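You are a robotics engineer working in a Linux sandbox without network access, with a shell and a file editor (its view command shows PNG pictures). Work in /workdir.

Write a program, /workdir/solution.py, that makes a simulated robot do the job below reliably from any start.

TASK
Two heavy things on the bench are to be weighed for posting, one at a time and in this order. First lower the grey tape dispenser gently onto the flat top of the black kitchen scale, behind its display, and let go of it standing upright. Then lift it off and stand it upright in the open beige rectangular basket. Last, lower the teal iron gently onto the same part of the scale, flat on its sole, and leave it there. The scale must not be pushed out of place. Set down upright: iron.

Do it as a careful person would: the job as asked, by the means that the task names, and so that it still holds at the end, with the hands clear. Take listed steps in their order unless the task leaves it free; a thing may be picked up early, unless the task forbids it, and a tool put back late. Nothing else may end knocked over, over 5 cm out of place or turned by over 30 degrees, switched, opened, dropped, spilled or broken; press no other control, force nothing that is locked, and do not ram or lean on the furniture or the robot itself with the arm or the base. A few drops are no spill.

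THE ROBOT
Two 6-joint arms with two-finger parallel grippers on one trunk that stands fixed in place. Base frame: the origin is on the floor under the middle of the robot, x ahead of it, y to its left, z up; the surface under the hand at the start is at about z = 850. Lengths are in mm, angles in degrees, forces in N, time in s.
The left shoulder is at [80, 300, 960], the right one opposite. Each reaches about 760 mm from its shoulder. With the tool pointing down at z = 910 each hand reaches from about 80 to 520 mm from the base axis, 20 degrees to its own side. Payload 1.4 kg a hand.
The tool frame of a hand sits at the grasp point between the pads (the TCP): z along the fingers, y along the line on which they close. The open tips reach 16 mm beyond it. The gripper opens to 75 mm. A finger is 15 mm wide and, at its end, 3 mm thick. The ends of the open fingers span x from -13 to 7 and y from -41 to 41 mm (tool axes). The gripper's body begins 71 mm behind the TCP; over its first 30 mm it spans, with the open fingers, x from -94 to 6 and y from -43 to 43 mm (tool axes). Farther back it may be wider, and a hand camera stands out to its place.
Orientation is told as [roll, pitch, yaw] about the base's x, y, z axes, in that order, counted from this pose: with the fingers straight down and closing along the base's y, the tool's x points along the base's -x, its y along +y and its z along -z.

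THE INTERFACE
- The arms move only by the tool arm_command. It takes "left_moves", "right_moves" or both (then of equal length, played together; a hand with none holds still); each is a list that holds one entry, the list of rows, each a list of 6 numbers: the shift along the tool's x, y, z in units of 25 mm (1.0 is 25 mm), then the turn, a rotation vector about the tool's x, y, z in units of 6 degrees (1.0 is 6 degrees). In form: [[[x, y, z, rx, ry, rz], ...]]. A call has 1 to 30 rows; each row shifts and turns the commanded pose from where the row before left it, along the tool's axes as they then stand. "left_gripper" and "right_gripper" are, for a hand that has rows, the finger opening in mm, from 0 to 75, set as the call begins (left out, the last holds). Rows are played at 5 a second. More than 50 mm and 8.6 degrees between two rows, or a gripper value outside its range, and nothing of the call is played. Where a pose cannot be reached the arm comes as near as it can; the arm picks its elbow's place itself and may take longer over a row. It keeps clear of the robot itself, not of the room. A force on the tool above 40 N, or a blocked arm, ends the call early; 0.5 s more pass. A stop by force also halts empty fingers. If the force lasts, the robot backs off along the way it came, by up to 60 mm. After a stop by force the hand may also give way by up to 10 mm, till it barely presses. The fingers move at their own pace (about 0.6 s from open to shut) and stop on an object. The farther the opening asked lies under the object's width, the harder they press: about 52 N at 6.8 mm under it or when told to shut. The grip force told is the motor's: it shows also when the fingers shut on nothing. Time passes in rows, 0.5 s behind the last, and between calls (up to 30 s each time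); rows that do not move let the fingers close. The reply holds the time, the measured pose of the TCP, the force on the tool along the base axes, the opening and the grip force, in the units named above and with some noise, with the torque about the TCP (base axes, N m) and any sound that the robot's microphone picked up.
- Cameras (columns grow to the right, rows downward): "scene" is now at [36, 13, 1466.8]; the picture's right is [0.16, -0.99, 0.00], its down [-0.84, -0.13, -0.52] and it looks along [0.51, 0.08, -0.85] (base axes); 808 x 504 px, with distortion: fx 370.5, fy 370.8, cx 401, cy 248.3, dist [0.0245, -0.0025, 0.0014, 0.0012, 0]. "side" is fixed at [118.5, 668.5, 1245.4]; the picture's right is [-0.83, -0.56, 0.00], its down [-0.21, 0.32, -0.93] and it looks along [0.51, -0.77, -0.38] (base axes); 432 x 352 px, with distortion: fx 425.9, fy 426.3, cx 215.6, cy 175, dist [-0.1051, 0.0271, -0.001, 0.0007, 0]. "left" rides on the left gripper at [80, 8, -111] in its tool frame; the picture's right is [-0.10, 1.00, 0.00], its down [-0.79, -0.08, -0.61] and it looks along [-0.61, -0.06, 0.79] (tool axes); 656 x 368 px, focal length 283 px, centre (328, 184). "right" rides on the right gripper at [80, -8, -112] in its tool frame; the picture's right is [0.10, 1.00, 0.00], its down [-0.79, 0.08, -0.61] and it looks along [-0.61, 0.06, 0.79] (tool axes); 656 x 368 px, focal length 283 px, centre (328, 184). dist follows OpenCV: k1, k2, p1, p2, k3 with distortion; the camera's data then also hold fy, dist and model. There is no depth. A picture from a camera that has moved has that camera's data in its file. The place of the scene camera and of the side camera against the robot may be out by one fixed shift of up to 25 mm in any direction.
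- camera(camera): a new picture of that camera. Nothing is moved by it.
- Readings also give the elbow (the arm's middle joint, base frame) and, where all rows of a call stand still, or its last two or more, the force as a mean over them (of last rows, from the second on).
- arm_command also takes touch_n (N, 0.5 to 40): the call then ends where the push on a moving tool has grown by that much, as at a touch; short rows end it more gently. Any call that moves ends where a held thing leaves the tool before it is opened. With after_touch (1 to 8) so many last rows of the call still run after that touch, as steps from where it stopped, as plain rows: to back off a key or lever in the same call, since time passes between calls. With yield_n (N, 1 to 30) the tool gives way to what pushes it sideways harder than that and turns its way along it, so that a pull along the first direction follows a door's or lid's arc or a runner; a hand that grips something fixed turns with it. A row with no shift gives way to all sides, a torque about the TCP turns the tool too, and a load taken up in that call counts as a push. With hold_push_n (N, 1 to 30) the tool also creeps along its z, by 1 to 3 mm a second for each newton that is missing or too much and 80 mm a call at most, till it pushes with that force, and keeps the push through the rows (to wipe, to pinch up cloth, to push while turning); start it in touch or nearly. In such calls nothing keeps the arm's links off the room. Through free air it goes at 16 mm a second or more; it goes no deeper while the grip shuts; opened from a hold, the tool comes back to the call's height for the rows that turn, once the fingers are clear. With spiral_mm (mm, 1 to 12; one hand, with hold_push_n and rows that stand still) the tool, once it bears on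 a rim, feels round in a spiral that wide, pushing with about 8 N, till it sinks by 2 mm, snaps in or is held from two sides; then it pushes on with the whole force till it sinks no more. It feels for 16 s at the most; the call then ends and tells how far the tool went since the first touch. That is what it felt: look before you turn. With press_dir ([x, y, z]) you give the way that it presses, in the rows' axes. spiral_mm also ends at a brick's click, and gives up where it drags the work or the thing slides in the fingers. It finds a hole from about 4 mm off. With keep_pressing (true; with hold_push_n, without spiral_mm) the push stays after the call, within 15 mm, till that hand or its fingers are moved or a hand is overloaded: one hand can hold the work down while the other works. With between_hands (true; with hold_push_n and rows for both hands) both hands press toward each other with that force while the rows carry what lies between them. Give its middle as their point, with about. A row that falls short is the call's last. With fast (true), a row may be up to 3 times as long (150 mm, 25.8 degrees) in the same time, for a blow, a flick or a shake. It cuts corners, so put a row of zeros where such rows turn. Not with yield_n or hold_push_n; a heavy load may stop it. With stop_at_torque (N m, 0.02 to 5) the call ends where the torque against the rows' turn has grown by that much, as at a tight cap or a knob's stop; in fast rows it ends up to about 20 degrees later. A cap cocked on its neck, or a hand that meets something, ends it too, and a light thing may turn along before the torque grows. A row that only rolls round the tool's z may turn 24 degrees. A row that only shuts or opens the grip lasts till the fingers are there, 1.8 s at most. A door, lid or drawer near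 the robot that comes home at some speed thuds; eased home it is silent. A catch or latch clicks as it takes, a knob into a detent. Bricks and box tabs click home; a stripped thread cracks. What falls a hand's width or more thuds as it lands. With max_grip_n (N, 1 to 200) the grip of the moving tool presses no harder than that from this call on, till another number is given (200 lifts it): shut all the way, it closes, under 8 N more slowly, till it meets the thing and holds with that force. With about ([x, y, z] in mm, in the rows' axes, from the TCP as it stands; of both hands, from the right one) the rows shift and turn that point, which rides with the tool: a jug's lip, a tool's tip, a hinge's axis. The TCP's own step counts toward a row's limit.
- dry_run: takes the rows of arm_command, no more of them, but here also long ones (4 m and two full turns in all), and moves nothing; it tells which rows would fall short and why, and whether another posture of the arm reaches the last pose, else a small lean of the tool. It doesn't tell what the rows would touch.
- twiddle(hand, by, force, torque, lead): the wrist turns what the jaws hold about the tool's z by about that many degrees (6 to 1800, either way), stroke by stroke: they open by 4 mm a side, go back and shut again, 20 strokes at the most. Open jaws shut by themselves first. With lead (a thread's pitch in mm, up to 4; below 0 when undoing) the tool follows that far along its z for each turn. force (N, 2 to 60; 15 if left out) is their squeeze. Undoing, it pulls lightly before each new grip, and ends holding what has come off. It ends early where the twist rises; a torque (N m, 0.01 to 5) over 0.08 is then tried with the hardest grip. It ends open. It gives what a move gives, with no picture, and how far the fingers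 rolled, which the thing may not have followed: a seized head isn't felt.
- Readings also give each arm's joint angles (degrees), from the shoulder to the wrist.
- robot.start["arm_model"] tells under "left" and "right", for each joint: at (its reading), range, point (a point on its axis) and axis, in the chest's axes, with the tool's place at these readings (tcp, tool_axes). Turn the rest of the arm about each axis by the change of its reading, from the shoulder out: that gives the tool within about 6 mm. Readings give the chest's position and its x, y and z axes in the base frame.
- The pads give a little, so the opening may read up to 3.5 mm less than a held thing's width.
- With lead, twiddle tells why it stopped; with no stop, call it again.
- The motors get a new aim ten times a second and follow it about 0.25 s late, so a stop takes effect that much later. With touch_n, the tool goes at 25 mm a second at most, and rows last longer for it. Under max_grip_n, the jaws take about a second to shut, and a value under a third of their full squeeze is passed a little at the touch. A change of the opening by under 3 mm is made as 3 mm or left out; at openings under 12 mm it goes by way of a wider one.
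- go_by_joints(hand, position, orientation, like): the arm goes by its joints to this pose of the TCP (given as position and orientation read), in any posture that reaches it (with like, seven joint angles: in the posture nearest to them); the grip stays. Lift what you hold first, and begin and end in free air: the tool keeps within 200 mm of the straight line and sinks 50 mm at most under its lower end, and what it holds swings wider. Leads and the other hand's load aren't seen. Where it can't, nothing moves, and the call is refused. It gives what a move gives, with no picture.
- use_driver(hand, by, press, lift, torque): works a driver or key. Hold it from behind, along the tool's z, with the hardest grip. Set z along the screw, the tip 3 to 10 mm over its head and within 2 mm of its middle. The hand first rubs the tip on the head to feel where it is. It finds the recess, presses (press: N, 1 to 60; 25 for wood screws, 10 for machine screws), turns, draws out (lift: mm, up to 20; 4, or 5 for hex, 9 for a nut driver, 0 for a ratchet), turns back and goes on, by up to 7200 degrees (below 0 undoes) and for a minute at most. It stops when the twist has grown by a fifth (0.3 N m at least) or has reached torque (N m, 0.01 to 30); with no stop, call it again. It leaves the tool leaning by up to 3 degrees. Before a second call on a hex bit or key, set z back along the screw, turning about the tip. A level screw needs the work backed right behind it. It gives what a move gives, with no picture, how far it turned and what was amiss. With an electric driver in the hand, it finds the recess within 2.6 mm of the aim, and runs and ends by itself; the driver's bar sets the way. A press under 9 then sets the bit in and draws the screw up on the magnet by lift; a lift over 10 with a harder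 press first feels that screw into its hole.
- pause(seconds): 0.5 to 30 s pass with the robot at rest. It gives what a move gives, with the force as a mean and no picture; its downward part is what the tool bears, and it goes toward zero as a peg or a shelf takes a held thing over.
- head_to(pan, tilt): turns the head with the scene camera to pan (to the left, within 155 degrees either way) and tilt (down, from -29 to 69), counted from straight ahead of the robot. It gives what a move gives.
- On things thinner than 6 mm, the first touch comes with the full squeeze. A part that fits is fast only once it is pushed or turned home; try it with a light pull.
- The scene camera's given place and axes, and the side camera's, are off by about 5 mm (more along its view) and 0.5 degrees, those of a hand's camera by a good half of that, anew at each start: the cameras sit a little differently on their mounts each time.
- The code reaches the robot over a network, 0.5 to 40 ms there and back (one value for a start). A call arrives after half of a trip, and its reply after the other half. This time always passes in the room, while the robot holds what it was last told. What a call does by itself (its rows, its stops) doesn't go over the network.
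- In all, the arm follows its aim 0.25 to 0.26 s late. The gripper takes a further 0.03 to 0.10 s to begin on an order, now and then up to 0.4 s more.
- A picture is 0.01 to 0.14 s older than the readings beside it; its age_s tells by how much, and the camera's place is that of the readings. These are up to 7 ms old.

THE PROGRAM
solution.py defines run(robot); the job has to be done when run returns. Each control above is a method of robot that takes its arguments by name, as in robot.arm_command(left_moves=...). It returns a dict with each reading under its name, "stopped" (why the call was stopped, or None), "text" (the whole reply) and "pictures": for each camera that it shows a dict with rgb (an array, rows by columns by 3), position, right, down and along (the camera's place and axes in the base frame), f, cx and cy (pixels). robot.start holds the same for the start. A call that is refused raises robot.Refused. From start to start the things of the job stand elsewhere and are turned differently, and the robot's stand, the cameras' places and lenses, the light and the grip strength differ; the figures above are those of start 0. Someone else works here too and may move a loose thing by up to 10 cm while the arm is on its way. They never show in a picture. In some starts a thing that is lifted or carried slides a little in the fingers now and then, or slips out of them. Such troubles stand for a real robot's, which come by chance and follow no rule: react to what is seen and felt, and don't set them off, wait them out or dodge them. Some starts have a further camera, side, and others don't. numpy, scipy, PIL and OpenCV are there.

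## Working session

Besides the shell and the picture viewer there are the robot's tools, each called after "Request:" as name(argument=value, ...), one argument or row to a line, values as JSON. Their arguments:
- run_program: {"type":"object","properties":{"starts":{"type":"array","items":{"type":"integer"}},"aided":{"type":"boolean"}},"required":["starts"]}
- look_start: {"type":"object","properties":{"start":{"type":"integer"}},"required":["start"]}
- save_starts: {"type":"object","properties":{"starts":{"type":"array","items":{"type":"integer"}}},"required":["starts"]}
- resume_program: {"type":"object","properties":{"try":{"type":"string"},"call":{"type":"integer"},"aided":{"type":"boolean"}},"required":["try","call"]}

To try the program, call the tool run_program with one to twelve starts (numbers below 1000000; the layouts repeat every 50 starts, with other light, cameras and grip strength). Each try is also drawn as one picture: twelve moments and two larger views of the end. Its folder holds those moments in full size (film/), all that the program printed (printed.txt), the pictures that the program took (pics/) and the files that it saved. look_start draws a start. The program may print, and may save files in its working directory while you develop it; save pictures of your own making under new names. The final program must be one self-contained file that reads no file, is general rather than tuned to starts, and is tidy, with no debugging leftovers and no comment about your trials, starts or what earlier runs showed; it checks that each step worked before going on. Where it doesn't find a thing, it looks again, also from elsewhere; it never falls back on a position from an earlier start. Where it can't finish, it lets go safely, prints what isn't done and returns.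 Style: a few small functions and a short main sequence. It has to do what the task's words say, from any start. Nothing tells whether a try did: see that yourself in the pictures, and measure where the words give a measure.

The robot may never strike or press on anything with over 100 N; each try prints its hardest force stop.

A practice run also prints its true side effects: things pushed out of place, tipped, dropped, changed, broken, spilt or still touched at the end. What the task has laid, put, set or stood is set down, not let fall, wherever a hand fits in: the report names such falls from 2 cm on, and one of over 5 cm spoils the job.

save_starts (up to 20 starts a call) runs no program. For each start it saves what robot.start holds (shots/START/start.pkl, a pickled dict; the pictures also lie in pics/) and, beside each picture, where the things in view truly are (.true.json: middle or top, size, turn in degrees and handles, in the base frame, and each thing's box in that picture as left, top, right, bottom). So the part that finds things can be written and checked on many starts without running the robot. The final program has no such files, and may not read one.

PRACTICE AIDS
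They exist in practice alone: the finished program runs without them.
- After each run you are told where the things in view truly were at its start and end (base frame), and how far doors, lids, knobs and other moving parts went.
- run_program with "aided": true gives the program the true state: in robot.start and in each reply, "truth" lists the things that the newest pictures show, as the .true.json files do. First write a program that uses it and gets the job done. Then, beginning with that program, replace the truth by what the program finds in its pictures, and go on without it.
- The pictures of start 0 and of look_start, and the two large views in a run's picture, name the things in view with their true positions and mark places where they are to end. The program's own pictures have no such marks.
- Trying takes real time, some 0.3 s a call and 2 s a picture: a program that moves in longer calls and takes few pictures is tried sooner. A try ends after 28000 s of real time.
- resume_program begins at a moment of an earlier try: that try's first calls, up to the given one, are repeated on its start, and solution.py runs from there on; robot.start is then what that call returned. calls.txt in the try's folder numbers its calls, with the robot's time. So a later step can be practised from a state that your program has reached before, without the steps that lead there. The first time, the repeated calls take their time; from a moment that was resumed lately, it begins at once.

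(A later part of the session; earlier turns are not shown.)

```bash
cd /workdir && cat src/job.py
```

```text
from arm import *
# ---------------------------------------------------------------- the job

PARKING = {side: standing(250, 520 * sign, 1080, 50 * sign) @ turn('y', -20) @ DOWN for side, sign in (('left', 1), ('right', -1))}
LOOKOUTS = {side: standing(280, 210 * sign, 1080, -18 * sign) @ turn('y', -17) @ DOWN for side, sign in (('left', 1), ('right', -1))}
HEAD_POSES = ((-5, 50), (15, 42), (-28, 55))
STEPS = (('dispenser', ['scale', 'basket']), ('dispenser', ['basket']), ('iron', ['scale']))


def report(trouble):
    print(f'Trouble: {trouble}.')


def park(arm):
    """Rise straight out from between the things, and go aside."""
    height = arm.pose[2, 3]
    if height < 1050:
        arm.move(*(lifted(arm.side, arm.pose, z - height, range(0, 41, 5)) for z in (max(height, 1000), 1050)), step=20)
    arm.travel(PARKING[arm.side])
    arm.check(arm.aim_at(PARKING[arm.side]))


def examine(arm, name):
    """Look with the empty hand; the things around the named one show how the hand truly stands."""
    view, tracker = arm.look(), arm.tracker
    tracker.observe_fingers(view, arm.opening)
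    seen = {other: tracker.observe(view, other) for other in without(tracker.places, name)}
    before, score = tracker.places[name], 0
    if name in FOOTPRINTS and not stands_on('basket', name, tracker.places):
        score = tracker.review(view, name, tracker.rivals(name, before), spread(3, 1.5))
        print('      review', tracker.reviewed) if tracker.reviewed[3] or score < .7 else 0  # DEBUG
    moved = gap(tracker.places[name], before)[0] > 20 or score < 0
    matched = tracker.observe(view, name) or (seen.get('basket') if stands_on('basket', name, tracker.places) else score > .7)
    note('examine ' + name, tracker, arm, view)  # DEBUG
    if moved or not matched:
        raise Trouble(f'the {name} is not where it was')


def check_hold(arm, name):
    """Look at how the thing sits in the hand; returns how well each of the other things was seen at its place."""
    if not arm.holding:
        raise Trouble(f'the {name} is not in the hand')
    view, tracker = arm.look(), arm.tracker
    before = arm.grip  # DEBUG
    if name == 'dispenser':
        arm.grip = tracker.observe_held(view, name, arm.grip)
    debug = tracker.debug  # DEBUG
    tracker.put(name, arm.pose @ inv(arm.grip), 0)
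    seen = {other: tracker.observe(view, other) for other in without(tracker.places, name)}
    tracker.put(name, arm.pose @ inv(arm.grip), 0)
    tracker.debug = debug  # DEBUG
    note('held ' + name, tracker, arm, view, before, seen=seen)  # DEBUG
    return seen


def take(arm, name, grip):
    """Close in on a thing, looking twice, and grip it; returns where it stood."""
    places = arm.tracker.places
    arm.travel(standoff(arm.side, places[name] @ grip, 130, places))
    examine(arm, name)
    arm.move(standoff(arm.side, places[name] @ grip, 60, places), step=20)
    examine(arm, name)
    origin = places[name]
    arm.reach(origin @ grip @ shift(z=-25), origin @ grip, step=10)
    arm.grip = inv(origin) @ arm.pose
    arm.fingers(0)
    check_hold(arm, name)
    return origin


def lift(arm, name, T):
    """Take up the weight of the held thing and raise the tool to T."""
    weight, centre = WEIGHTS[name]
    arm.bear(weight * np.r_[1, apply(inv(arm.grip), [centre])[0]], 4)
    arm.move(T, step=12)
    check_hold(arm, name)


def carry(arm, head, name, support, spot):
    """Lift the held thing, take it over a spot of the support, and make sure that the support is still there."""
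    places = arm.tracker.places

    def way():
        return carry_way(arm.side, name, arm.grip, places[name], place_of(support, places) @ spot, without(places, name))
    lift(arm, name, way()[0])
    poses = way()
    if support == 'basket':
        poses[-1] = basket_entry(arm.side, arm.grip, places[support] @ spot)[0]
    arm.move(*poses, step=25)
    note('over', arm.tracker, arm, goal=poses[-1])  # DEBUG
    if not check_hold(arm, name).get(support, True) and arm.tracker.observe(head.look(), support) == 0:
        raise Trouble(f'the {support} is not where it was')


def enter_basket(arm, name, spot):
    """Bring the held thing down past the rim; if it comes down on the rim, lift it, look and try again."""
    for _ in range(3):
        way = basket_entry(arm.side, arm.grip, arm.tracker.places['basket'] @ spot)
        arm.reach(way[0], step=8)
        note('above', arm.tracker, arm, goal=way[0])  # DEBUG
        arm.move(*way[1:], step=7)
        note('in', arm.tracker, arm, goal=way[-1])  # DEBUG
        if arm.pose[2, 3] < way[-1][2, 3] + 8:
            return
        arm.move(way[0], step=8)
        check_hold(arm, name)
    raise Trouble(f'the {name} does not go into the basket')


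def lower(arm, T):
    """Lower the tool through the pose T till something stops it, and hand the weight over."""
    for depth in range(6, 120, 8):
        arm.move(shift(z=-depth) @ T, step=4)
        if arm.pose[2, 3] > T[2, 3] - depth + 3:
            break
    note('touch', arm.tracker, arm, goal=T)  # DEBUG
    arm.bear(NO_LOAD, 10)
    note('borne', arm.tracker, arm, goal=T)  # DEBUG


def deliver(arm, head, name, support, spot):
    """Stand the held thing on a spot of the support (or of the bench)."""
    if support == 'basket' and stands_on(support, name, arm.tracker.places):
        lift(arm, name, shift(z=15) @ arm.pose)
    else:
        carry(arm, head, name, support, spot)
        if support == 'basket':
            enter_basket(arm, name, spot)
    T = drawn_in(arm.side, place_of(support, arm.tracker.places) @ spot @ arm.grip)
    arm.reach(shift(z=10) @ T, step=10)
    note('near', arm.tracker, arm, goal=shift(z=10) @ T)  # DEBUG
    lower(arm, T)
    if not arm.holding:
        raise Trouble(f'the {name} is not in the hand')


def let_go(arm, name):
    """Open the hand, draw it back and park it."""
    tracker = arm.tracker
    arm.relax()
    if arm.grip is not None:
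        left = arm.pose @ inv(arm.grip)
        left = resting(name, left, tracker.places)
        tracker.put(name, left, rest_doubt(left))
    note('relaxed', tracker, arm, goal=arm.pose)  # DEBUG
    arm.grip = None
    arm.fingers(75)
    T = arm.pose
    arm.move(shift(z=6) @ T @ shift(z=-20), shift(z=15) @ standoff(arm.side, T, 60, tracker.places), standoff(arm.side, T, 130, tracker.places), step=15)
    park(arm)


def put_back(arm, head, name, support, spot):
    """After a mishap, return the held thing to its old spot, or set it down where it is if that is inside the basket."""
    check_hold(arm, name)
    if in_basket(shift(z=-25) @ arm.tracker.places[name], arm.tracker.places):
        lower(arm, arm.pose)
    else:
        deliver(arm, head, name, support, spot)


def move_thing(arm, head, name, grip, support, spot):
    """Take a thing to a spot of the support, or back if that fails; returns whether it was the hand that set it down."""
    places = arm.tracker.places
    spot = inv(place_of(support, places)) @ spot
    try:
        origin = take(arm, name, grip)
        source = support_at(origin, places)
        origin = inv(place_of(source, places)) @ origin
        try:
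            deliver(arm, head, name, support, spot)
        except Trouble as trouble:
            report(trouble)
            put_back(arm, head, name, source, origin)
    except Trouble as trouble:
        report(trouble)
        if arm.holding:
            lower(arm, arm.pose)
    finally:
        set_down = arm.holding
        let_go(arm, name)
    return set_down


def plan_leg(arms, name, supports):
    """The arm, the grip, the support and the spot for the next move; a thing that stands awkwardly is first turned on the bench."""
    places = arms['left'].tracker.places

    def route(side, *supports):
        return best_route(side, name, places, [(support, *SPOTS[support](name, places)) for support in supports])
    risk, grip, spot, side = min(((*route(side, *supports), side) for side in arms), key=lambda plan: plan[0])
    arm = arms[side]
    if risk > 1.2 and name == 'dispenser' and not support_at(places[name], places):
        detour = min(((*route(side, None, *supports), side) for side in arms), key=lambda plan: plan[0])
        if detour[0] < risk - .3:
            print('PLAN turn', round(risk, 2), round(detour[0], 2), detour[1][:3, 3], round(180 - lean_of(detour[1])))  # DEBUG
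            return arms[detour[3]], detour[1], None, detour[2]
    if supports[0] == 'basket':
        for back in (200, 130):
            arm.travel(standoff(side, shift(z=20) @ spot @ grip, back, places))
            examine(arm, 'basket')
        risk, grip, spot = route(side, *supports)
    local = inv(places[supports[0]]) @ spot  # DEBUG
    print('PLAN', side, name, supports, round(risk, 2), grip[:3, 3], round(180 - lean_of(grip)), 'spot', local[:2, 3], round(yaw_of(local)))  # DEBUG
    return arm, grip, supports[0], spot


def stands_well(name, support, places):
    local = inv(places[support]) @ places[name]
    return stands_on(support, name, places) and (support == 'basket' or np.hypot(local[0, 3] - PAN_MIDDLE, local[1, 3]) < 25)


def bring(arms, head, name, supports):
    """Stand a thing on the first of the supports, so that it can go on to the others."""
    for _ in range(10):
        try:
            arm, grip, support, spot = plan_leg(arms, name, supports)
            set_down = move_thing(arm, head, name, grip, support, spot)
        except Trouble as trouble:
            report(trouble)
            set_down = False
            for arm in arms.values():
                park(arm)
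        head.survey(['scale', 'basket', name])
        if set_down and stands_well(name, supports[0], head.tracker.places):
            return
    raise Trouble(f'the {name} could not be stood on the {supports[0]}')


class Head:
    """The scene camera."""

    def __init__(self, robot, tracker, arms):
        self.robot, self.tracker, self.arms = robot, tracker, arms

    def look(self):
        """A picture with the arms masked."""
        view = View(self.robot.camera(camera='scene')['pictures']['scene'])
        view.camera = 'scene'
        self.tracker.correct(view)
        view.hide([part for arm in self.arms.values() for part in arm.parts()], np.eye(4), 5)
        view.robot_mask = view.hidden.copy()
        return view

    def views(self):
        """Pictures of the bench: from the head, turned one way after another, and then from each hand."""
        for pan, tilt in HEAD_POSES:
            self.robot.head_to(pan=pan, tilt=tilt)
            yield self.look()
        for arm in self.arms.values():
            arm.travel(LOOKOUTS[arm.side])
            view = arm.look()
            park(arm)
            yield view

    def survey(self, names):
        """Find the things anew, looking again for those that are not found."""
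        for view in self.views():
            names = [name for name in names if not self.tracker.find(view, name)]
            note('survey', self.tracker, pose=view.pose)  # DEBUG
            if not names:
                return
        raise Trouble(f'the {names[0]} was not found')


def check_result(head, scale_before):
    places = head.tracker.places
    head.survey(['dispenser'])
    if not stands_well('dispenser', 'basket', places):
        raise Trouble('the dispenser does not stand in the basket any more')
    if gap(places['scale'], scale_before)[0] > 30:
        raise Trouble('the scale is out of place')


def run(robot):
    tracker = Tracker()
    arms = {side: Arm(robot, side, tracker) for side in BASES}
    head = Head(robot, tracker, arms)
    steps = list(STEPS)
    try:
        for arm in arms.values():
            park(arm)
        head.survey(['scale', 'basket', 'iron', 'dispenser'])
        scale_before = tracker.places['scale']
        while steps:
            bring(arms, head, *steps[0])
            steps.pop(0)
        check_result(head, scale_before)
    except (Trouble, robot.Refused) as trouble:
        report(trouble)
        for name, supports in steps:
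            print(f'Not done: {name} to the {supports[0]}.')
```

```bash
cd /workdir && cat src/arm.py src/wrap.py
```

```text
from track import *
# ---------------------------------------------------------------- moving an arm

STIFFNESS = np.array([80, 80, 80, 10, 10, 10]) * 1000.0
FRICTION, FRICTION_PER_MM = np.array([.2, .1, .27, .42, .35, .3]), np.array([0, .0015, .0004, 0, 0, 0])
AIM_LOW = np.maximum(JOINT_LOW, [-999, -999, ELBOW_BEND + 6, -999, -999, -999])
NO_LOAD, MOST_LAG = np.zeros(4), 58


class Trouble(Exception):
    """A step did not work; the message says how."""


def tool_reading(reply, side):
    angles = Rotation.from_euler('xyz', reply[side + '_orientation'], degrees=True)
    return frame(reply[side + '_position'], angles.as_rotvec()) @ DOWN


def paced(poses, step):
    """The poses for each row of each call that goes through `poses`, starting and ending softly, by about `step` mm a row."""
    gaps = np.array([gap(A, B) for A, B in zip(poses, poses[1:])])
    marks = np.r_[0, np.cumsum((gaps / (step, 1 + step / 7)).max(1) + 1e-6)]
    calls = int(marks[-1] / 17) + 1
    time = np.linspace(0, 1, int(1.4 * marks[-1] / calls) + 6)[1:]
    shares = np.r_[time - np.sin(2 * np.pi * time) / (2 * np.pi), 1]
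    indices = np.interp((np.arange(calls)[:, None] + shares) * marks[-1] / calls, marks, np.arange(len(poses))) - 1e-9
    return [[blend(poses[int(i)], poses[int(i) + 1], i % 1) for i in call] for call in indices]


class Arm:
    """An arm with soft joints. Its rows lead the wanted pose by what load and friction will take away."""

    def __init__(self, robot, side, tracker):
        self.robot, self.side, self.tracker = robot, side, tracker
        self.read(robot.start)
        self.aim = tool_at(side, self.joints)
        self.mount = inv(self.aim) @ View(robot.start['pictures'][side]).told
        self.load, self.grip, self.woods = NO_LOAD, None, []

    def read(self, reply):
        self.joints = joints_for(self.side, tool_reading(reply, self.side))[0]
        self.opening, self.posture = reply[self.side + '_width'], list(reply[self.side + '_joint angles'])
        return reply['stopped']

    @property
    def holding(self):
        return self.grip is not None and self.opening > 10

    @property
    def pose(self):
        """Where the tool is believed to be."""
        return self.tracker.true_tool(self.side, self.joints)

    def sag(self, q, load):
        """Degrees that each joint gives under a load: a weight (N) and its moment arm times that weight (tool axes)."""
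        moment = np.cross(tool_at(self.side, q)[:3, :3] @ load[1:], (0, 0, 1))
        return np.degrees(jacobian(self.side, q).T @ np.r_[0, 0, load[0], moment] / STIFFNESS)

    def check(self, reply):
        """Take in the reply to a move. After a stop, hold the arm where it is."""
        stopped = self.read(reply)
        if self.load.any() and not self.holding:
            stopped = 'the held thing left the tool'
        if stopped:
            self.aim, self.load = tool_at(self.side, self.joints), self.load * ('left the tool' not in stopped)
            self.read(self.aim_at(tool_at(self.side, self.joints + self.sag(self.joints, self.load))))
            raise Trouble(stopped)

    def aim_at(self, T):
        """Command the pose T outright; rows only change the commanded pose."""
        angles = Rotation.from_matrix((T @ DOWN)[:3, :3]).as_euler('xyz', degrees=True)
        try:
            reply = self.robot.go_by_joints(hand=self.side, position=T[:3, 3].tolist(), orientation=angles.tolist(), like=self.posture)
        except self.robot.Refused:
            reply = self.send(self.rows_through([T])[:30])
        self.aim = T
        return reply

    def rows_through(self, aims):
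        way = [self.aim]
        for A, B in zip([self.aim, *aims], aims):
            pieces = int(max(np.array(gap(A, B)) / (49, 8.4))) + 1
            way += [blend(A, B, (piece + 1) / pieces) for piece in range(pieces)]
        return [np.r_[step[:3, 3] / 25, np.degrees(rotvec(step)) / 6].tolist() for step in inv(way[:-1]) @ way[1:]]

    def send(self, rows, **options):
        return self.robot.arm_command(**{self.side + '_moves': [rows]}, **options)

    def play(self, aims, **options):
        """Go through the aims by rows."""
        rows, self.aim = self.rows_through(aims), aims[-1]
        for first in range(0, len(rows), 30):
            self.check(self.send(rows[first:first + 30], **options))

    def stride(self, aims, step):
        """Go through the aims by the joints, about `step` mm at a time."""
        for aim in aims:
            if aim is aims[-1] or max(np.array(gap(self.aim, aim)) / (step, 1 + step / 7)) > .7:
                self.check(self.aim_at(aim))

    def follow(self, poses, load, step):
        """Go through the wanted poses, while the load changes over to `load`.

        Rows that end with the arm far behind its aim count as blocked, so a load that sags that much goes in short strides."""
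        last = self.joints
        lead = joints_for(self.side, self.aim)[0] - last - self.sag(last, self.load)
        aims = []
        for share, T in zip(np.arange(1, len(poses) + 1) / len(poses), poses):
            q = joints_for(self.side, reachable(self.side, T))[0] - np.degrees(self.tracker.errors[self.side])
            friction = FRICTION + FRICTION_PER_MM * np.hypot(*(T[:2, 3] - BASES[self.side][:2]))
            lead = np.clip(lead + 3 * (q - last), np.minimum(lead, -friction), np.maximum(lead, friction))
            aims.append(tool_at(self.side, np.clip(q + lead + self.sag(q, self.load + share * (load - self.load)), AIM_LOW, JOINT_HIGH)))
            last = q
        self.load = load
        if load.any() and gap(aims[-1], tool_at(self.side, last))[0] > MOST_LAG:
            self.stride(aims, step)
        else:
            self.play(aims)

    def move(self, *poses, step):
        for call in paced([self.pose, *poses], step):
            self.follow(call, self.load, step)

    def reach(self, *poses, step):
        """Move, and make up for what the arm falls behind."""
        self.move(*poses, step=step)
        for _ in range(2):
            if max(np.array(gap(self.pose, poses[-1])) / (1.5, 1)) > 1:
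                self.move(poses[-1], step=step)

    def bear(self, load, rows):
        """Take up a load, or hand it over to a support, without moving."""
        self.follow([self.pose] * rows, load, 20)

    def relax(self):
        """Stop pushing on whatever the tool touches."""
        self.load = NO_LOAD
        self.play([blend(self.aim, tool_at(self.side, self.joints), share) for share in (.3, .7, 1)])

    def fingers(self, opening):
        self.play([self.aim] * 3, **{self.side + '_gripper': opening})

    def travel(self, T):
        """Take the empty hand to T by its joints, in an arc over the things on the bench."""
        begin, end = joints_for(self.side, self.pose)[0], joints_for(self.side, T)[0]
        shares = np.linspace(0, 1, 13)[1:, None]
        ways = [np.array([tool_at(self.side, q) for q in begin + shares * (end - begin) - np.sin(np.pi * shares).clip(0) ** .7 * [0, lift, 0, 0, 0, 0]])
                for lift in (0, 8, 16, 24, 32)]
        room = [min(45, clearance(apply(way[:-1], HAND_POINTS), self.tracker.places).min()) for way in ways]
        self.move(*ways[int(np.argmax(room))], step=40)

    def look(self):
        """A picture from the hand's camera, with the fingers masked."""
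        view = View(self.robot.camera(camera=self.side)['pictures'][self.side], self.woods)
        self.joints = view.joints = joints_for(self.side, view.told @ inv(self.mount))[0]
        view.camera = self.side
        view.hide(finger_parts(self.opening), view.told @ inv(self.mount), 8)
        view.robot_mask = view.hidden.copy()
        self.tracker.loosen(self.side, JOINT_PLAY)
        return view

    def parts(self):
        """The arm's shape in the base frame."""
        frames = link_frames(self.side, self.joints)
        links = [ball(A[:3, 3], 55) + ball(B[:3, 3], 48) for A, B in zip(frames[1:4], frames[2:5])]
        hand = np.vstack([apply(self.pose, GRIPPER_BODY), ball(frames[4][:3, 3], 45)])
        return [Part('', points) for points in links + [hand] + [apply(self.pose, part.points) for part in finger_parts(self.opening)]]


# ---- development wrapper
import sys, pickle, traceback
np.set_printoptions(precision=1, suppress=True, linewidth=220)
_NM = {'scale': 'kitchen scale', 'iron': 'iron', 'dispenser': 'tape dispenser', 'basket': 'scrap basket'}
class _Spy:
    def __init__(s, robot):
        s.robot = robot; s.start = robot.start; s.Refused = robot.Refused; s.log = []; s.truth = {}; s.t = 0; s.keep(robot.start)
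    def keep(s, r):
        s.log.append(r); s.t = r.get('t', s.t); s.truth.update({t['name']: t for t in r.get('truth', []) if 'centre' in t})
        odd = [(k, v) for k, v in r.items() if 'sound' in k or 'hear' in k or 'reach' in k or 'micro' in k]
        if r.get('stopped') or odd: print('   !!', s.t, r.get('stopped'), odd)
        return r
    def __getattr__(s, name):
        def call(**kw):
            r = getattr(s.robot, name)(**kw); r['call'] = (name, kw); return s.keep(r)
        return call
def _true(name):
    t = _spy.truth.get(_NM[name])
    return t and standing(t['centre'][0], t['centre'][1], t['foot_top_z'][0], t['yaw'] + 90 * (name == 'scale'))
def note(label, tracker, arm=None, view=None, grip=None, goal=None, seen=None, pose=None):
    o = f'{len(_spy.log) - 1:3d} {_spy.t:5.1f} {label:18s}'
    _spy.log[-1].setdefault('notes', []).append((label, {k: v.copy() for k, v in tracker.places.items()}, view.pose if view else pose, arm and arm.pose))
    if view is not None: d = tracker.debug; o += f' m{d[1]:.2f} n{d[2]:3d} x{d[4]:4.1f} d{d[3][:3]}'
    if grip is not None:
        g = inv(tracker.places[label.split()[1]]) @ arm.pose; o += f' w{arm.opening:.0f} grip{g[:3, 3]} rot{np.degrees(rotvec(g @ inv(grip)))}'
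    if seen is not None: o += ' seen ' + ' '.join(f'{k[:2]}{v:.1f}' for k, v in seen.items() if v is not None)
    if goal is not None: e = offset(arm.pose, goal); o += f' off{e[:3]} {np.degrees(e[3:])}'
    for n in (tracker.places if view is not None or arm is None else []):
        T = _true(n)
        if T is not None and (n in label or arm is None or n == 'scale'):
            o += f' |{n[:2]}{(tracker.places[n] - T)[:3, 3].round().astype(int)}{wrap(yaw_of(tracker.places[n]) - yaw_of(T), 180):.0f}'
            if arm is None and _spy.truth[_NM[n]]['tilt'] + lean_of(tracker.places[n]) > 2: o += f' LEAN{lean_of(tracker.places[n]):.0f}/{_spy.truth[_NM[n]]["tilt"]}'
            if n in label: o += f' z{T[2, 3]:.0f} t{_spy.truth[_NM[n]]["tilt"]}'
    S = _true('scale')
    if S is not None:
        _spy.scale0 = getattr(_spy, 'scale0') if 'scale0' in vars(_spy) else S
        d = gap(S, _spy.scale0)
        if d[0] > 1.5 or d[1] > 1.5: o += f' SCALE{d[0]:.0f}/{d[1]:.0f}'; _spy.scale0 = S
    print(o)
_run = run
def run(robot):
    global _spy
    sys.stdout = open('out.txt', 'w', buffering=1); _spy = _Spy(robot)
    try: _run(_spy)
    except Exception: traceback.print_exc(file=sys.stdout)
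    finally: print('END', _spy.t); pickle.dump(_spy.log, open('log.pkl', 'wb'))
```

```bash
cd /workdir && cat src/geo.py src/shapes.py src/room.py
```

```text
import cv2
import numpy as np
from scipy import ndimage
from scipy.linalg import block_diag
from scipy.optimize import linprog
from scipy.spatial import ConvexHull
from scipy.spatial.transform import Rotation

inv = np.linalg.inv
DOWN = np.diag([-1.0, 1.0, -1.0, 1.0])


def shift(x=0.0, y=0.0, z=0.0):
    """Translation as a 4x4 pose; arrays give a stack of poses."""
    xyz = np.stack(np.broadcast_arrays(x, y, z), -1)
    T = np.tile(np.eye(4), xyz.shape[:-1] + (1, 1))
    T[..., :3, 3] = xyz
    return T


def turn(axis, degrees):
    """Rotation about 'x', 'y' or 'z' as a 4x4 pose; an array gives a stack of poses."""
    a = np.radians(degrees)
    i, j = {'x': (1, 2), 'y': (2, 0), 'z': (0, 1)}[axis]
    T = np.tile(np.eye(4), np.shape(a) + (1, 1))
    T[..., i, i] = T[..., j, j] = np.cos(a)
    T[..., j, i], T[..., i, j] = np.sin(a), -np.sin(a)
    return T


def frame(position, rotvec):
    T = shift(*position)
    T[:3, :3] = Rotation.from_rotvec(rotvec).as_matrix()
    return T


def rotvec(T):
    return Rotation.from_matrix(T[:3, :3]).as_rotvec()


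def standing(x, y, z, yaw):
    return shift(x, y, z) @ turn('z', yaw)


def yaw_of(T):
    return np.degrees(np.arctan2(T[..., 1, 0], T[..., 0, 0]))


def lean_of(T):
    return np.degrees(np.arccos(np.clip(T[..., 2, 2], -1, 1)))


def wrap(degrees, period=360):
    return (degrees + period / 2) % period - period / 2


def apply(T, points):
    return np.asarray(points, float) @ np.swapaxes(T[..., :3, :3], -1, -2) + T[..., None, :3, 3]


def gap(A, B):
    """Distance (mm) and angle (degrees) between two poses."""
    return np.linalg.norm(A[:3, 3] - B[:3, 3]), np.degrees(np.linalg.norm(rotvec(inv(A) @ B)))


def blend(A, B, share):
    T = A @ frame((0, 0, 0), share * rotvec(inv(A) @ B))
    T[:3, 3] = A[:3, 3] + share * (B[:3, 3] - A[:3, 3])
    return T


def offset(A, B):
    """The shift (mm) and the turn (rad) about its own place that take the pose B to A."""
    return np.r_[A[:3, 3] - B[:3, 3], rotvec(A @ inv(B))]


def displaced(T, change):
    return frame(T[:3, 3] + change[:3], change[3:]) @ shift(*-T[:3, 3]) @ T


def lever(A, B):
    """Turns a small shift and turn at the pose A into those at the pose B that rides with it."""
    matrix = np.eye(6)
    matrix[:3, 3:] = np.cross(np.eye(3), B[:3, 3] - A[:3, 3]).T
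    return matrix


def spread(mm, degrees):
    """Covariance of a pose."""
    return np.diag(np.r_[np.broadcast_to(mm, 3), np.radians(np.broadcast_to(degrees, 3))] ** 2)


def grid(*axes):
    return [a.ravel() for a in np.meshgrid(*axes, indexing='ij')]


# ---------------------------------------------------------------- arm geometry

BASES = {'left': np.array([60.0, 300.0, 960.0]), 'right': np.array([60.0, -300.0, 960.0])}
SHOULDER, UPPER_ARM, FOREARM, WRIST, HAND, HAND_OFFSET, ELBOW_BEND = 20.0, 264.0, 252.2, 74.0, 166.3, 44.0, 13.76
JOINT_LOW = np.array([-120, -88, 0, -88, -88, -118])
JOINT_HIGH = np.array([120, 118, 175, 88, 88, 118])


def link_frames(side, q):
    """Frames at the six joints and at the TCP."""
    steps = [shift(*BASES[side]) @ turn('z', q[0]), shift(SHOULDER) @ turn('y', q[1]),
             shift(z=UPPER_ARM) @ turn('y', q[2] - ELBOW_BEND), shift(z=FOREARM) @ turn('y', q[3] + ELBOW_BEND),
             shift(z=WRIST) @ turn('x', -q[4]), turn('z', q[5]), shift(HAND_OFFSET, 0, HAND)]
    frames = [steps[0]]
    for step in steps[1:]:
        frames.append(frames[-1] @ step)
    return frames


def jacobian(side, q):
    """TCP motion (mm, rad) per radian of each joint."""
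    frames = link_frames(side, q)
    axes = np.array([F[:3, i] for F, i in zip(frames, (2, 1, 1, 1, 0, 2))]) * [[1], [1], [1], [1], [-1], [1]]
    levers = frames[-1][:3, 3] - np.array([F[:3, 3] for F in frames[:6]])
    return np.hstack([np.cross(axes, levers), axes]).T


def tool_at(side, q):
    return link_frames(side, q)[-1]


def joints_for(side, T):
    """Joint angles for a TCP pose (or a stack of them), and the mm of stretch that the arm has left."""
    x, y, z = (T[..., :3, i] for i in range(3))
    w = T[..., :3, 3] - HAND * z - HAND_OFFSET * x - BASES[side]
    azimuth = np.arctan2(w[..., 1], w[..., 0])
    c, s = np.cos(azimuth), np.sin(azimuth)
    pitch = np.arctan2(z[..., 0] * c + z[..., 1] * s, z[..., 2]) % (2 * np.pi)
    out = np.hypot(w[..., 0], w[..., 1]) - SHOULDER - WRIST * np.sin(pitch)
    up = w[..., 2] - WRIST * np.cos(pitch)
    span = np.hypot(out, up)
    elbow = np.arccos(np.clip((span ** 2 - UPPER_ARM ** 2 - FOREARM ** 2) / (2 * UPPER_ARM * FOREARM), -1, 1))
    shoulder = np.arctan2(out, up) - np.arctan2(FOREARM * np.sin(elbow), UPPER_ARM + FOREARM * np.cos(elbow))
    elbow = elbow + np.radians(ELBOW_BEND)
    swing = np.arcsin(np.clip(z[..., 1] * c - z[..., 0] * s, -1, 1))
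    across = np.stack([-np.cos(pitch) * c, -np.cos(pitch) * s, np.sin(pitch)], -1)
    roll = np.arctan2((y * across).sum(-1), -(x * across).sum(-1))
    q = np.stack([azimuth, shoulder, elbow, pitch - shoulder - elbow, swing, roll], -1)
    return np.degrees(q), UPPER_ARM + FOREARM - span


def ease(side, T):
    """How far a TCP pose is inside the arm's reach: the least of spare stretch (mm) and spare joint travel (degrees)."""
    q, stretch = joints_for(side, T)
    return np.minimum(stretch, np.minimum(q - JOINT_LOW, JOINT_HIGH - q).min(-1))


def reachable(side, T):
    """T, or else the pose at its place that leans outward just enough for the arm to reach it."""
    if ease(side, T) >= 0:
        return T
    x, y, _ = T[:3, 3] - BASES[side]
    axis = np.array([0, 0, 0, y, -x, 0]) / np.hypot(x, y)
    options = np.array([displaced(T, lean * axis) for lean in np.radians(np.arange(0, 35, .5))])
    return options[np.minimum(ease(side, options), 0).argmax()]
from geo import *
# ---------------------------------------------------------------- shapes of the things


class Part:
    """A convex piece of one colour."""

    def __init__(self, colour, points):
        points = np.array(points, float)
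        hull = ConvexHull(points)
        self.colour = colour
        self.points = points[hull.vertices]
        self.planes = np.unique(hull.equations.round(5), axis=0)


def box(xs, ys, zs):
    return [(x, y, z) for x in xs for y in ys for z in zs]


def slab(profile, ys):
    return [(x, y, z) for x, z in profile for y in ys]


def disc(x, z, radius, corners):
    a = np.arange(corners) * 2 * np.pi / corners
    return list(zip(x + radius * np.cos(a), z + radius * np.sin(a)))


def rounded(half_x, half_y, radius, zs):
    return [(sx * (half_x - radius + radius * np.cos(a)), sy * (half_y - radius + radius * np.sin(a)), z)
            for sx in (1, -1) for sy in (1, -1) for a in np.linspace(0, np.pi / 2, 5) for z in zs]


def ball(centre, radius):
    k = np.arange(60) + 0.5
    z = 1 - k / 30
    ring = np.sqrt(1 - z * z)
    return list(np.array(centre) + radius * np.c_[ring * np.cos(k * 2.4), ring * np.sin(k * 2.4), z])


def dispenser_parts():
    """Origin under its middle, x toward the end with the roll."""
    cheek = ([(-74, 1), (-74, 52), (-63, 52), (-49, 33), (-49, 1)], [(-74, 1), (-74, 31), (28, 31), (28, 1)],
             [(-14, 1), (-14, 31), (28, 47), (44, 47), (74, 25), (74, 1)])
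    grey = [slab(piece, ys) for piece in cheek for ys in ((20, 28.4), (-28.4, -20))]
    grey += [box((-74, 74), (-28, 28), (1, 14)), box((-74, -58), (-20, 20), (1, 55)), box((66, 74), (-28, 28), (1, 20))]
    tape = [slab(disc(28, 38, 34, 20), (-9.8, 9.8)), slab([(-68, 56), (-68, 55.5), (23, 71.5), (23, 71)], (-9.8, 9.8))]
    return ([Part('grey', p) for p in grey] + [Part('tape', p) for p in tape]
            + [Part('black', slab(disc(28, 38, 16.3, 12), (-23.3, 23.3)))])


def iron_parts():
    """Origin under its middle, x toward the heel."""
    skirt = [(-143, 1, 11), (-110, 16, 11), (-70, 30, 11), (-20, 42, 11), (40, 52, 11), (90, 57, 11), (139, 58, 11)]
    back = [(-125, 2, 46), (-105, 5, 60), (-67, 9, 74), (-20, 17, 76), (40, 33, 70), (90, 36, 69), (139, 45, 62)]
    handle = [(-80, 0, 50), (-59, 0, 116), (-40, 0, 129), (87, 0, 129), (120, 0, 108), (127, 0, 50)]
    knobs = [(15, 0, 20, (74, 82)), (-39, 8, 5.5, (138, 148.5)), (-39, -8, 5.5, (138, 148.5))]
    return ([Part('teal', [(x, s * y, z) for x, y, z in skirt + back for s in (1, -1)])]
            + [Part('handle', ball(a, 16) + ball(b, 16)) for a, b in zip(handle, handle[1:])]
            + [Part('deep', [(*p, z) for p in disc(x, y, r, 14) for z in zs]) for x, y, r, zs in knobs])


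def finger_parts(opening):
    """Both fingers and the rail that they run on, in tool axes."""
    h = opening / 2
    finger = [(7, h, 16), (-11, h, 12), (7, h + 3, 16), (-11, h + 3, 12), (7, h, -71), (-50, h, -71), (-50, h + 23, -71),
              (7, h + 23, -71), (7, h + 23, -60)]
    return [Part('finger', np.array(finger) * [1, s, 1]) for s in (1, -1)] + [Part('finger', box((-94, 8), (-45, 45), (-101, -69)))]


def fingertip_parts(opening):
    h = opening / 2
    tip = [(4.9, h, 16), (4.9, h + 2.7, 16), (-6.6, h, 15), (7, h + 6.6, -14), (-30.8, h, -14), (7, h, -14), (-42.8, h, -44), (7, h, -44)]
    return [Part('finger', np.array(tip) * [1, s, 1]) for s in (1, -1)]


SHAPES = {'scale': [Part('plate', rounded(110, 85, 18.8, (15.5, 18))), Part('display', box((-98.4, -73.6), (-31.4, 31.4), (17, 18.8)))],
          'iron': iron_parts(), 'dispenser': dispenser_parts(), 'basket': [Part('beige', rounded(100, 85, 10, (0, 70)))]}
from shapes import *
# ---------------------------------------------------------------- clearances

BENCH, PAN, PAN_MIDDLE, FLOOR, RIM = 850.0, 18.0, 18.0, 6.0, 70.0
BASKET_INSIDE = np.array([94.0, 79.0])
WEIGHTS = {'dispenser': (6.1, (0, 0, 22)), 'iron': (12.6, (15, 0, 50))}


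def along_lines(lines, spacing):
    """Points along polylines and along their mirror images in y."""
    points = np.concatenate([np.linspace(a, b, int(np.linalg.norm(np.subtract(a, b)) / spacing) + 2)
                             for line in lines for a, b in zip(line, line[1:])])
    return np.vstack([points, points * [1, -1, 1]])


OPEN_FINGERS = along_lines([[(7, 37, -71), (7, 37, 16), (7, 41, 16), (7, 60, -60)], [(-11, 39, 12), (-50, 60, -71)]], 7)
GRIPPER_BODY = along_lines([[(7, 0, -71), (7, 45, -71), (-94, 45, -71), (-94, 0, -71)], [(-94, 45, -71), (-80, 45, -170), (7, 45, -140)],
                            [(7, 25, -100), (97, 29, -98), (111, 29, -116), (78, 29, -142)], [(97, 0, -98), (111, 0, -116)]], 22)
HAND_POINTS = np.vstack([OPEN_FINGERS, GRIPPER_BODY])
FOOTPRINTS = {'dispenser': along_lines([[(-75, 0, 0), (-75, 29, 0), (75, 29, 0), (75, 0, 0)]], 7),
              'iron': along_lines([[(-143, 0, 0), (-70, 30, 0), (40, 52, 0), (142, 58, 0), (142, 0, 0)]], 7)}
SOLIDS = {'dispenser': [Part('', box((-75, 75), (-29, 29), (0, 72)))],
          'scale': [Part('', box((-110, 110), (-85, 85), (-20, PAN)))],
          'display': [Part('', box((-110, -73), (-66, 33), (0, 40)))],
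          'basket': [Part('', box((s * 94, s * 100), (-85, 85), (-20, RIM))) for s in (1, -1)]
          + [Part('', box((-100, 100), (s * 79, s * 85), (-20, RIM))) for s in (1, -1)],
          'iron': [SHAPES['iron'][0], Part('', box((-5, 35), (-20, 20), (74, 82))), Part('', box((-46, -33), (-14, 14), (138, 149))),
                   Part('', box((-55, 103), (-16, 16), (113, 145))),
                   Part('', slab([(-96, 50), (-64, 50), (-40, 113), (-40, 145), (-72, 126)], (-16, 16))),
                   Part('', slab([(111, 50), (143, 50), (136, 116), (95, 145), (87, 113)], (-16, 16)))]}


def clearance(points, places):
    """The least distance (mm) of each set of points from the things at `places`."""
    least = np.full(points.shape[:-2], 100.0)
    for name, T in places.items():
        local = apply(inv(T), points)
        for part in SOLIDS[name]:
            near = ((local > part.points.min(0) - 50) & (local < part.points.max(0) + 50)).all(-1)
            distance = np.full(near.shape, 100.0)
            distance[near] = (local[near] @ part.planes[:, :3].T + part.planes[:, 3]).max(1)
            least = np.minimum(least, distance.min(-1))
    return least


def support_at(T, places):
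    """'scale' or 'basket' if the place of T is over one of them, else None."""
    over = [name for name in ('scale', 'basket') if name in places and (np.abs((inv(places[name]) @ T)[:2, 3]) < (100, 85)).all()]
    return over[0] if over else None


def stands_on(support, name, places):
    return support_at(places[name], places) == support and lean_of(places[name]) < 7


def place_of(support, places):
    return places[support] if support else np.eye(4)


def ground(name, T, places):
    """The height over the bench of what lies under each point of a thing's footprint."""
    heights = np.zeros(len(FOOTPRINTS[name]))
    for support, half, height in (('scale', (110, 85), PAN), ('basket', (101, 86), RIM), ('basket', BASKET_INSIDE - 1, FLOOR)):
        if support in places:
            heights[(np.abs(apply(inv(places[support]) @ T, FOOTPRINTS[name])[:, :2]) < half).all(1)] = height
    return heights


def in_basket(T, places):
    return support_at(T, places) == 'basket' and T[2, 3] < BENCH + FLOOR + 20


def resting(name, T, places):
    """The pose that a thing sinks to from T: level, or leaning if it is partly on the scale or on the basket's rim."""
    inside = in_basket(T, places)
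    T = standing(T[0, 3], T[1, 3], BENCH, yaw_of(T))
    if name not in FOOTPRINTS:
        return T
    heights = np.array([FLOOR]) if inside else ground(name, T, places)
    if np.ptp(heights) == 0:
        return T @ shift(z=heights[0])
    points = np.c_[np.ones(len(heights)), FOOTPRINTS[name][:, :2]]
    z, pitch, roll = linprog((1, WEIGHTS[name][1][0], 0), -points, -heights, bounds=(None, None)).x
    return T @ shift(z=z) @ turn('y', -np.degrees(np.arctan(pitch))) @ turn('x', np.degrees(np.arctan(roll)))


def without(places, *names):
    return {name: T for name, T in places.items() if name not in names}


def peril(spare, scale):
    """About 1 at a limit, falling toward 0 with room to spare."""
    return np.exp(np.minimum(-spare / scale, 3)) * np.maximum(1, -spare / scale - 2)


def hand_risk(side, T, places, on_scale=False):
    """Risk of an open hand at each of the poses T, from the end of the arm's reach and from things near it."""
    risk = np.array(peril(ease(side, T) + 2, 3))
    near = risk < 3
    body, fingers = apply(T[near], GRIPPER_BODY), apply(T[near], OPEN_FINGERS)
    risk[near] += (peril(np.minimum(clearance(body, places), body[..., 2].min(-1) - BENCH), 4)
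                   + peril(clearance(fingers, without(places, 'scale') if on_scale else places) + 2, 4))
    return risk
```

```bash
cd /workdir && cat src/plan.py src/track.py
```

```text
from room import *
# ---------------------------------------------------------------- planning


def dispenser_grips():
    """Tool poses in the dispenser's frame, and their risks: the shallower a grip, the less it forgives a slide."""
    cutter_side = [(2, 22, tilt, .02) for tilt in range(-30, 41, 10)] + [(8, 25, 47, .03), (16, 31, 53, .07), (26, 38, 58, .16)]
    roll_side = ([(10, 23, tilt, .02) for tilt in range(-30, 41, 10)]
                 + [(16, 27, 47, .03), (22, 32, 53, .07), (30, 38, 57, .14), (34, 43, 60, .26), (34, 67, 66, .5)])
    x, z, tilt, risk, flip = np.array([(*g, 0) for g in cutter_side] + [(*g, 180) for g in roll_side]).T
    return shift(x, 0, z) @ turn('z', flip) @ turn('y', -tilt) @ DOWN, risk


def iron_grips():
    """Tool poses round the handle, right over the iron's weight and a little past the handle's axis."""
    roll, pitch, flip = grid(np.arange(-49, 50, 7), np.arange(-48, 49, 8), [0, 180])
    G = shift(14, 0, 129) @ turn('x', roll) @ turn('y', pitch) @ turn('z', flip) @ DOWN @ shift(x=6, z=6)
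    own = np.minimum(clearance(apply(G, GRIPPER_BODY), {'iron': np.eye(4)}), clearance(apply(G, OPEN_FINGERS), {'iron': np.eye(4)}))
    return G, peril(own, 4) + .1 * (roll / 45) ** 2 + .05 * (pitch / 45) ** 2


LOW_CARRY, HIGH_CARRY = 44, RIM + 16
GRIPS = {'dispenser': dispenser_grips(), 'iron': iron_grips()}


def scale_spots(name, places):
    """Poses on the middle of the pan, clear of the display and of the other things."""
    spots = places['scale'] @ standing(PAN_MIDDLE, 0, PAN, np.arange(0, 360, 5))
    others = dict(without(places, name, 'scale'), display=places['scale'])
    lengthwise = (inv(places['scale']) @ spots)[:, 0, 0] ** 2
    return spots, peril(clearance(apply(spots @ shift(z=12), FOOTPRINTS[name]), others), 4) + .3 * lengthwise * (name == 'iron')


def basket_spots(name, places):
    """Poses on the basket's floor, clear of its walls; a thing that has fallen in is set down again where it stands."""
    if stands_on('basket', name, places):
        return places[name][None], np.zeros(1)
    x, y, yaw = grid(np.arange(-16, 17, 4), np.arange(-42, 43, 6), np.arange(0, 360, 6))
    spots = standing(x, y, FLOOR, yaw)
    spare = (BASKET_INSIDE - np.abs(apply(spots, FOOTPRINTS[name])[..., :2])).min((1, 2))
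    return places['basket'] @ spots[spare > 2], peril(spare[spare > 2] + 1, 4)


def bench_spots(name, places):
    """Poses near the present one, turned any way, no nearer to the bench's edge than it or the scale."""
    T = places[name]
    x, y, yaw = grid([0, 35, 70], [-30, 0, 30], np.arange(0, 360, 10))
    spots = standing(T[0, 3] + x, T[1, 3] + y, BENCH, yaw)
    feet = apply(spots @ shift(z=9), FOOTPRINTS[name])
    edge = min(apply(T, FOOTPRINTS[name])[:, 0].min(), places['scale'][0, 3] - 150)
    return spots, peril(clearance(feet, without(places, name)), 8) + peril(feet[..., 0].min(1) - edge + 12, 4) + np.hypot(x, y) / 5000


SPOTS = {'scale': scale_spots, 'basket': basket_spots, None: bench_spots}


def lifted(side, T, height, leans=(0,)):
    """The tool poses T raised by `height`, with the fingers lifted by the least of `leans` that brings them well into reach."""
    options = np.array([shift(z=height + .7 * lean) @ T @ turn('y', -lean) for lean in leans])
    best = np.minimum(ease(side, options), 5).argmax(0)
    return np.take_along_axis(options, best[None, ..., None, None], 0)[0]


def spot_risks(side, name, grips, spots, places, support):
    """Risk of each grip (rows) at each spot (columns), also just above it."""
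    T = spots @ grips[:, None]
    above = lifted(side, T, BENCH + LOW_CARRY - spots[:, 2, 3])
    if support == 'basket':
        above = lifted(side, T, BENCH + HIGH_CARRY - spots[:, 2, 3], (0, 4, 8))
    return hand_risk(side, T, without(places, name), support == 'scale') + peril(ease(side, above) + 2, 3)


def between(A, B, share):
    """Upright poses on the way from A to B."""
    place = A[:3, 3] + np.array(share)[..., None] * (B[..., :3, 3] - A[:3, 3])
    return standing(*place.T, yaw_of(A) + share * wrap(yaw_of(B) - yaw_of(A)))


def best_route(side, name, places, stops):
    """Total risk, and the grip and the spot for the first leg, of the safest way through `stops` with a new grip at each."""
    grips, grip_risk = GRIPS[name]
    arrive = None
    for support, spots, spot_risk in reversed(stops):
        risks = spot_risks(side, name, grips, spots, places, support)
        onward = 0 if arrive is None else (risks + arrive.min(1, keepdims=True)).min(0)
        arrive = risks + spot_risk + onward + grip_risk[:, None]
    total = arrive + spot_risks(side, name, grips, places[name][None], places, support_at(places[name], places))
    total += np.abs(wrap(yaw_of(spots) - yaw_of(places[name]))) / 3000
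    for share in (.25, .5, .75):
        total += peril(ease(side, shift(z=30) @ between(places[name], spots, share) @ grips[:, None]) + 6, 3)
    g, s = np.unravel_index(total.argmin(), total.shape)
    return total[g, s], grips[g], spots[s]


def standoff(side, T, back, places):
    """A pose about `back` mm behind T, looking at it, that the arm reaches with room to spare."""
    lean, swing, nearer = grid(np.arange(-32, 41, 8), [0, -15, 15, -30, 30] if back > 100 else [0], [0, .15, .3])
    poses = shift(*T[:3, 3]) @ turn('z', swing) @ shift(*-T[:3, 3]) @ T @ turn('y', -lean) @ shift(z=back * (nearer - 1))
    points = apply(poses, HAND_POINTS)
    room = np.minimum(clearance(points, places), points[..., 2].min(-1) - BENCH)
    return poses[np.argmin(peril(ease(side, poses), 3) + peril(room, 9) + (abs(lean) + 2 * abs(swing)) / 250 + nearer / 2)]


def carry_way(side, name, grip, begin, end, places):
    """Tool poses that take a thing from over `begin` to over `end`: upright, and no higher than what it has to pass."""
    level = between(begin, end, np.linspace(0, 1, 13))
    level[:, 2, 3] = BENCH
    heights = np.arange(LOW_CARRY, 240, 4)
    room = clearance(apply(shift(z=heights)[:, None] @ level, np.vstack([FOOTPRINTS[name], apply(grip, HAND_POINTS)])), places)
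    ends = [LOW_CARRY if np.isin(ground(name, T, places), (0, PAN)).all() else HIGH_CARRY for T in (begin, end)]
    margin = min(12, *(room[np.searchsorted(heights, z), i] - 3 for z, i in zip(ends, (0, -1))))
    z = heights[(room > margin).argmax(0)] + 4
    z[[0, -1]] = ends
    return lifted(side, shift(z=ndimage.maximum_filter1d(z, 3)) @ level @ grip, 0, range(0, 15, 2))


def drawn_in(side, T):
    """The tool pose T, moved toward the shoulder as far as the arm needs to reach it."""
    x, y, _ = T[:3, 3] - BASES[side]
    return shift(*np.array([x, y]) / np.hypot(x, y) * np.clip(joints_for(side, T)[1] - 4, -30, 0)) @ T


def basket_entry(side, grip, spot):
    """Tool poses that dip the near end of the dispenser into the basket first, and then the far end.

    The farther the basket, the steeper the dip; one that is just out of reach is drawn along a little by the near end."""
    far = np.sign(grip[0, 2])

    def dipped(height, ahead, pitch):
        return spot @ shift(far * (ahead - 75), 0, RIM - FLOOR + height) @ turn('y', -far * pitch) @ shift(far * 75) @ grip
    steep = next((pitch for pitch in range(10, 26, 2) if ease(side, dipped(12, 10, pitch)) > 4), 26)
    pull = drawn_in(side, spot @ grip) @ inv(spot @ grip)
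    return [dipped(12, 10, steep), dipped(-10, 10, steep), pull @ dipped(-13, 0, .9 * steep), pull @ dipped(-30, -1, steep - 7 - (steep - 10) / 2)]
from see import *
# ---------------------------------------------------------------- keeping track

JOINT_DOUBT = np.diag(np.radians([.6, .9, .5, 1.2, 1.0, 2.0]) ** 2)
JOINT_PLAY = np.diag(np.radians([.12, .2, .2, .5, .5, .7]) ** 2)
ERROR_DOUBTS = {'scene camera': spread(13, .6), 'left camera': spread((1.6, 2, 3), .3), 'right camera': spread((1.6, 2, 3), .3),
                'left': JOINT_DOUBT, 'right': JOINT_DOUBT}


class Tracker:
    """A Kalman filter over the poses of the things, the errors of the cameras' mounts and those of the arms' joints."""

    def __init__(self):
        self.places = {}
        self.errors = {key: np.zeros(6) for key in ERROR_DOUBTS}
        self.slots = {key: slice(6 * i, 6 * i + 6) for i, key in enumerate([*ERROR_DOUBTS, *SHAPES])}
        self.doubt = block_diag(*ERROR_DOUBTS.values(), np.zeros((6 * len(SHAPES),) * 2))

    def loosen(self, key, doubt):
        self.doubt[self.slots[key], self.slots[key]] += doubt

    def put(self, name, T, doubt):
        self.places[name] = T
        self.doubt[self.slots[name]] = self.doubt[:, self.slots[name]] = 0
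        self.loosen(name, doubt)

    def true_tool(self, side, q):
        return tool_at(side, q + np.degrees(self.errors[side]))

    def correct(self, view):
        """Give the view the pose that its camera is believed to have."""
        view.pose = view.told @ frame(*np.split(self.errors[view.camera + ' camera'], 2))
        if view.camera in BASES:
            view.pose = self.true_tool(view.camera, view.joints) @ inv(tool_at(view.camera, view.joints)) @ view.pose

    def mask(self, view, name, place):
        """Hide what is in front of a thing at that place: the robot, and the nearer parts of the other things."""
        self.correct(view)
        view.hidden = view.robot_mask.copy()

        def distance(T, part):
            return np.linalg.norm(apply(T, part.points).mean(0) - view.pose[:3, 3])
        own = np.inf if name == 'scale' else distance(place, SOLIDS[name][0])
        for other, T in without(self.places, name, 'scale').items():
            view.hide([p for p in (SOLIDS if other == 'basket' else SHAPES)[other] if distance(T, p) < own], T, 3)

    def sensitivity(self, view, T, name):
        """How the seen pose T of a thing (or of the fingers, with no name) depends on the filter's state."""
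        H = np.zeros((6, len(self.doubt)))
        H[:, self.slots[view.camera + ' camera']] = -lever(view.pose, T) @ block_diag(view.pose[:3, :3], view.pose[:3, :3])
        if name:
            H[:, self.slots[name]] = np.eye(6)
        if name and view.camera in BASES:
            H[:, self.slots[view.camera]] = -lever(tool_at(view.camera, view.joints), T) @ jacobian(view.camera, view.joints)
        return H

    def weigh(self, view, parts, T, name):
        """Fit a thing near its believed pose T and, if it is there, learn from that.

        Returns the share of its outline that matches: 0 if it is not there, None if too little of it is in view."""
        H = self.sensitivity(view, T, name)
        ray = np.r_[T[:3, 3] - view.pose[:3, 3], 0, 0, 0]
        doubt = H @ self.doubt @ H.T + spread(.003 * np.linalg.norm(ray) + .4, .6) + np.outer(ray, ray) * .007 ** 2
        starts = [None] + ([slide(view, parts, T, 45, 1)[0]] if np.trace(doubt[:3, :3]) > 12 ** 2 else [])
        found, left, matched, count = max((fit(view, parts, T, doubt, start) for start in starts), key=lambda result: result[2])
        change = offset(found, T)
        self.debug = (name, matched, count, change, change @ inv(doubt) @ change, found)  # DEBUG
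        if count < 25:
            return None
        if matched < .25 or change @ inv(doubt) @ change > 30:
            return 0.0
        gain = self.doubt @ H.T @ inv(doubt)
        self.doubt -= gain @ (doubt - left) @ gain.T
        for key in self.errors:
            self.errors[key] += gain[self.slots[key]] @ change
        for key in self.places:
            self.places[key] = displaced(self.places[key], gain[self.slots[key]] @ change)
        return matched

    def observe(self, view, name):
        self.mask(view, name, self.places[name])
        return self.weigh(view, SHAPES[name], self.places[name], name)

    def observe_fingers(self, view, opening):
        """The fingertips' place in the picture tells how the hand's camera sits."""
        self.correct(view)
        view.hidden = np.zeros_like(view.robot_mask)
        view.hidden[205:] = 1
        return self.weigh(view, fingertip_parts(opening), self.true_tool(view.camera, view.joints), None)

    def observe_held(self, view, name, grip):
        """How a thing sits in the hand, which it may have slid down in since it had the pose `grip` in the thing's frame."""
        self.correct(view)
        view.hidden = view.robot_mask.copy()
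        tool = self.true_tool(view.camera, view.joints)
        ride = lever(tool, tool @ inv(grip))
        fits = [fit(view, SHAPES[name], shift(z=-drop) @ tool @ inv(grip), ride @ spread(3.5, 3) @ ride.T) for drop in range(0, 37, 9)]
        scores = [matched * (count > 25) - .01 * i for i, (_, _, matched, count) in enumerate(fits)]
        T = fits[np.argmax(scores)][0] if max(scores) > .2 else tool @ inv(grip)
        self.debug = (name, max(scores), fits[np.argmax(scores)][3], offset(T, tool @ inv(grip)), np.argmax(scores), T)  # DEBUG
        self.put(name, T, 0)
        return inv(T) @ tool

    def rivals(self, name, T):
        """Poses that are easily mistaken for T: further along the thing's length, or on and off an edge that is near."""
        along = [resting(name, T @ shift(x), self.places) for x in (-90, -60, -30, 30, 60, 90)]
        around = [resting(name, shift(10 * np.cos(a), 10 * np.sin(a)) @ T, self.places) for a in np.arange(8) * np.pi / 4]
        around += [resting(name, shift(z=z) @ T, self.places) for z in (-RIM, RIM)]
        return along + [S for S in around if gap(S, T)[1] > 5]

    def review(self, view, name, guesses, unsure):
        """Change over to one of the guesses if it fits clearly better than the believed pose. Returns the best score."""
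        rated = []
        for T in [self.places[name], *guesses]:
            self.mask(view, name, T)
            rated.append(rate(view, SHAPES[name], T, rest_doubt(T) + unsure))
        (held, least), (T, score) = rated[0], max(rated, key=lambda found: found[1])
        changed = score > max(least + .12, .45) and max(np.array(gap(T, held)) / (10, 5)) > 1
        self.reviewed = (name, round(least, 2), round(score, 2), changed, np.round(gap(T, held)))  # DEBUG
        if changed:
            self.put(name, T, 9 * rest_doubt(T))
        return score

    def find(self, view, name):
        """Look for a thing in a scene picture, near its last place and everywhere else; returns whether it was found."""
        known = name in self.places
        if known:
            self.loosen(name, spread((4, 4, 0), (0, 0, 3)))
            if name not in FOOTPRINTS and (self.observe(view, name) or 0) > .33:
                return True
        self.correct(view)
        view.hidden = view.robot_mask.copy()
        T, before = search(view, name, self.places), dict(self.places)
        if not known:
            self.put(name, T, 36 * rest_doubt(T))
        guesses = [T, *self.rivals(name, T), *self.rivals(name, self.places[name])] if name in FOOTPRINTS else [T]
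        if self.review(view, name, guesses, spread((3, 3, .5), 0)) < .6:
            self.places.clear()
            self.places.update(before)
            return False
        self.observe(view, name)
        self.loosen(name, spread((9, 9, 0), (0, 0, 4)) * (name == 'basket'))
        return True
```

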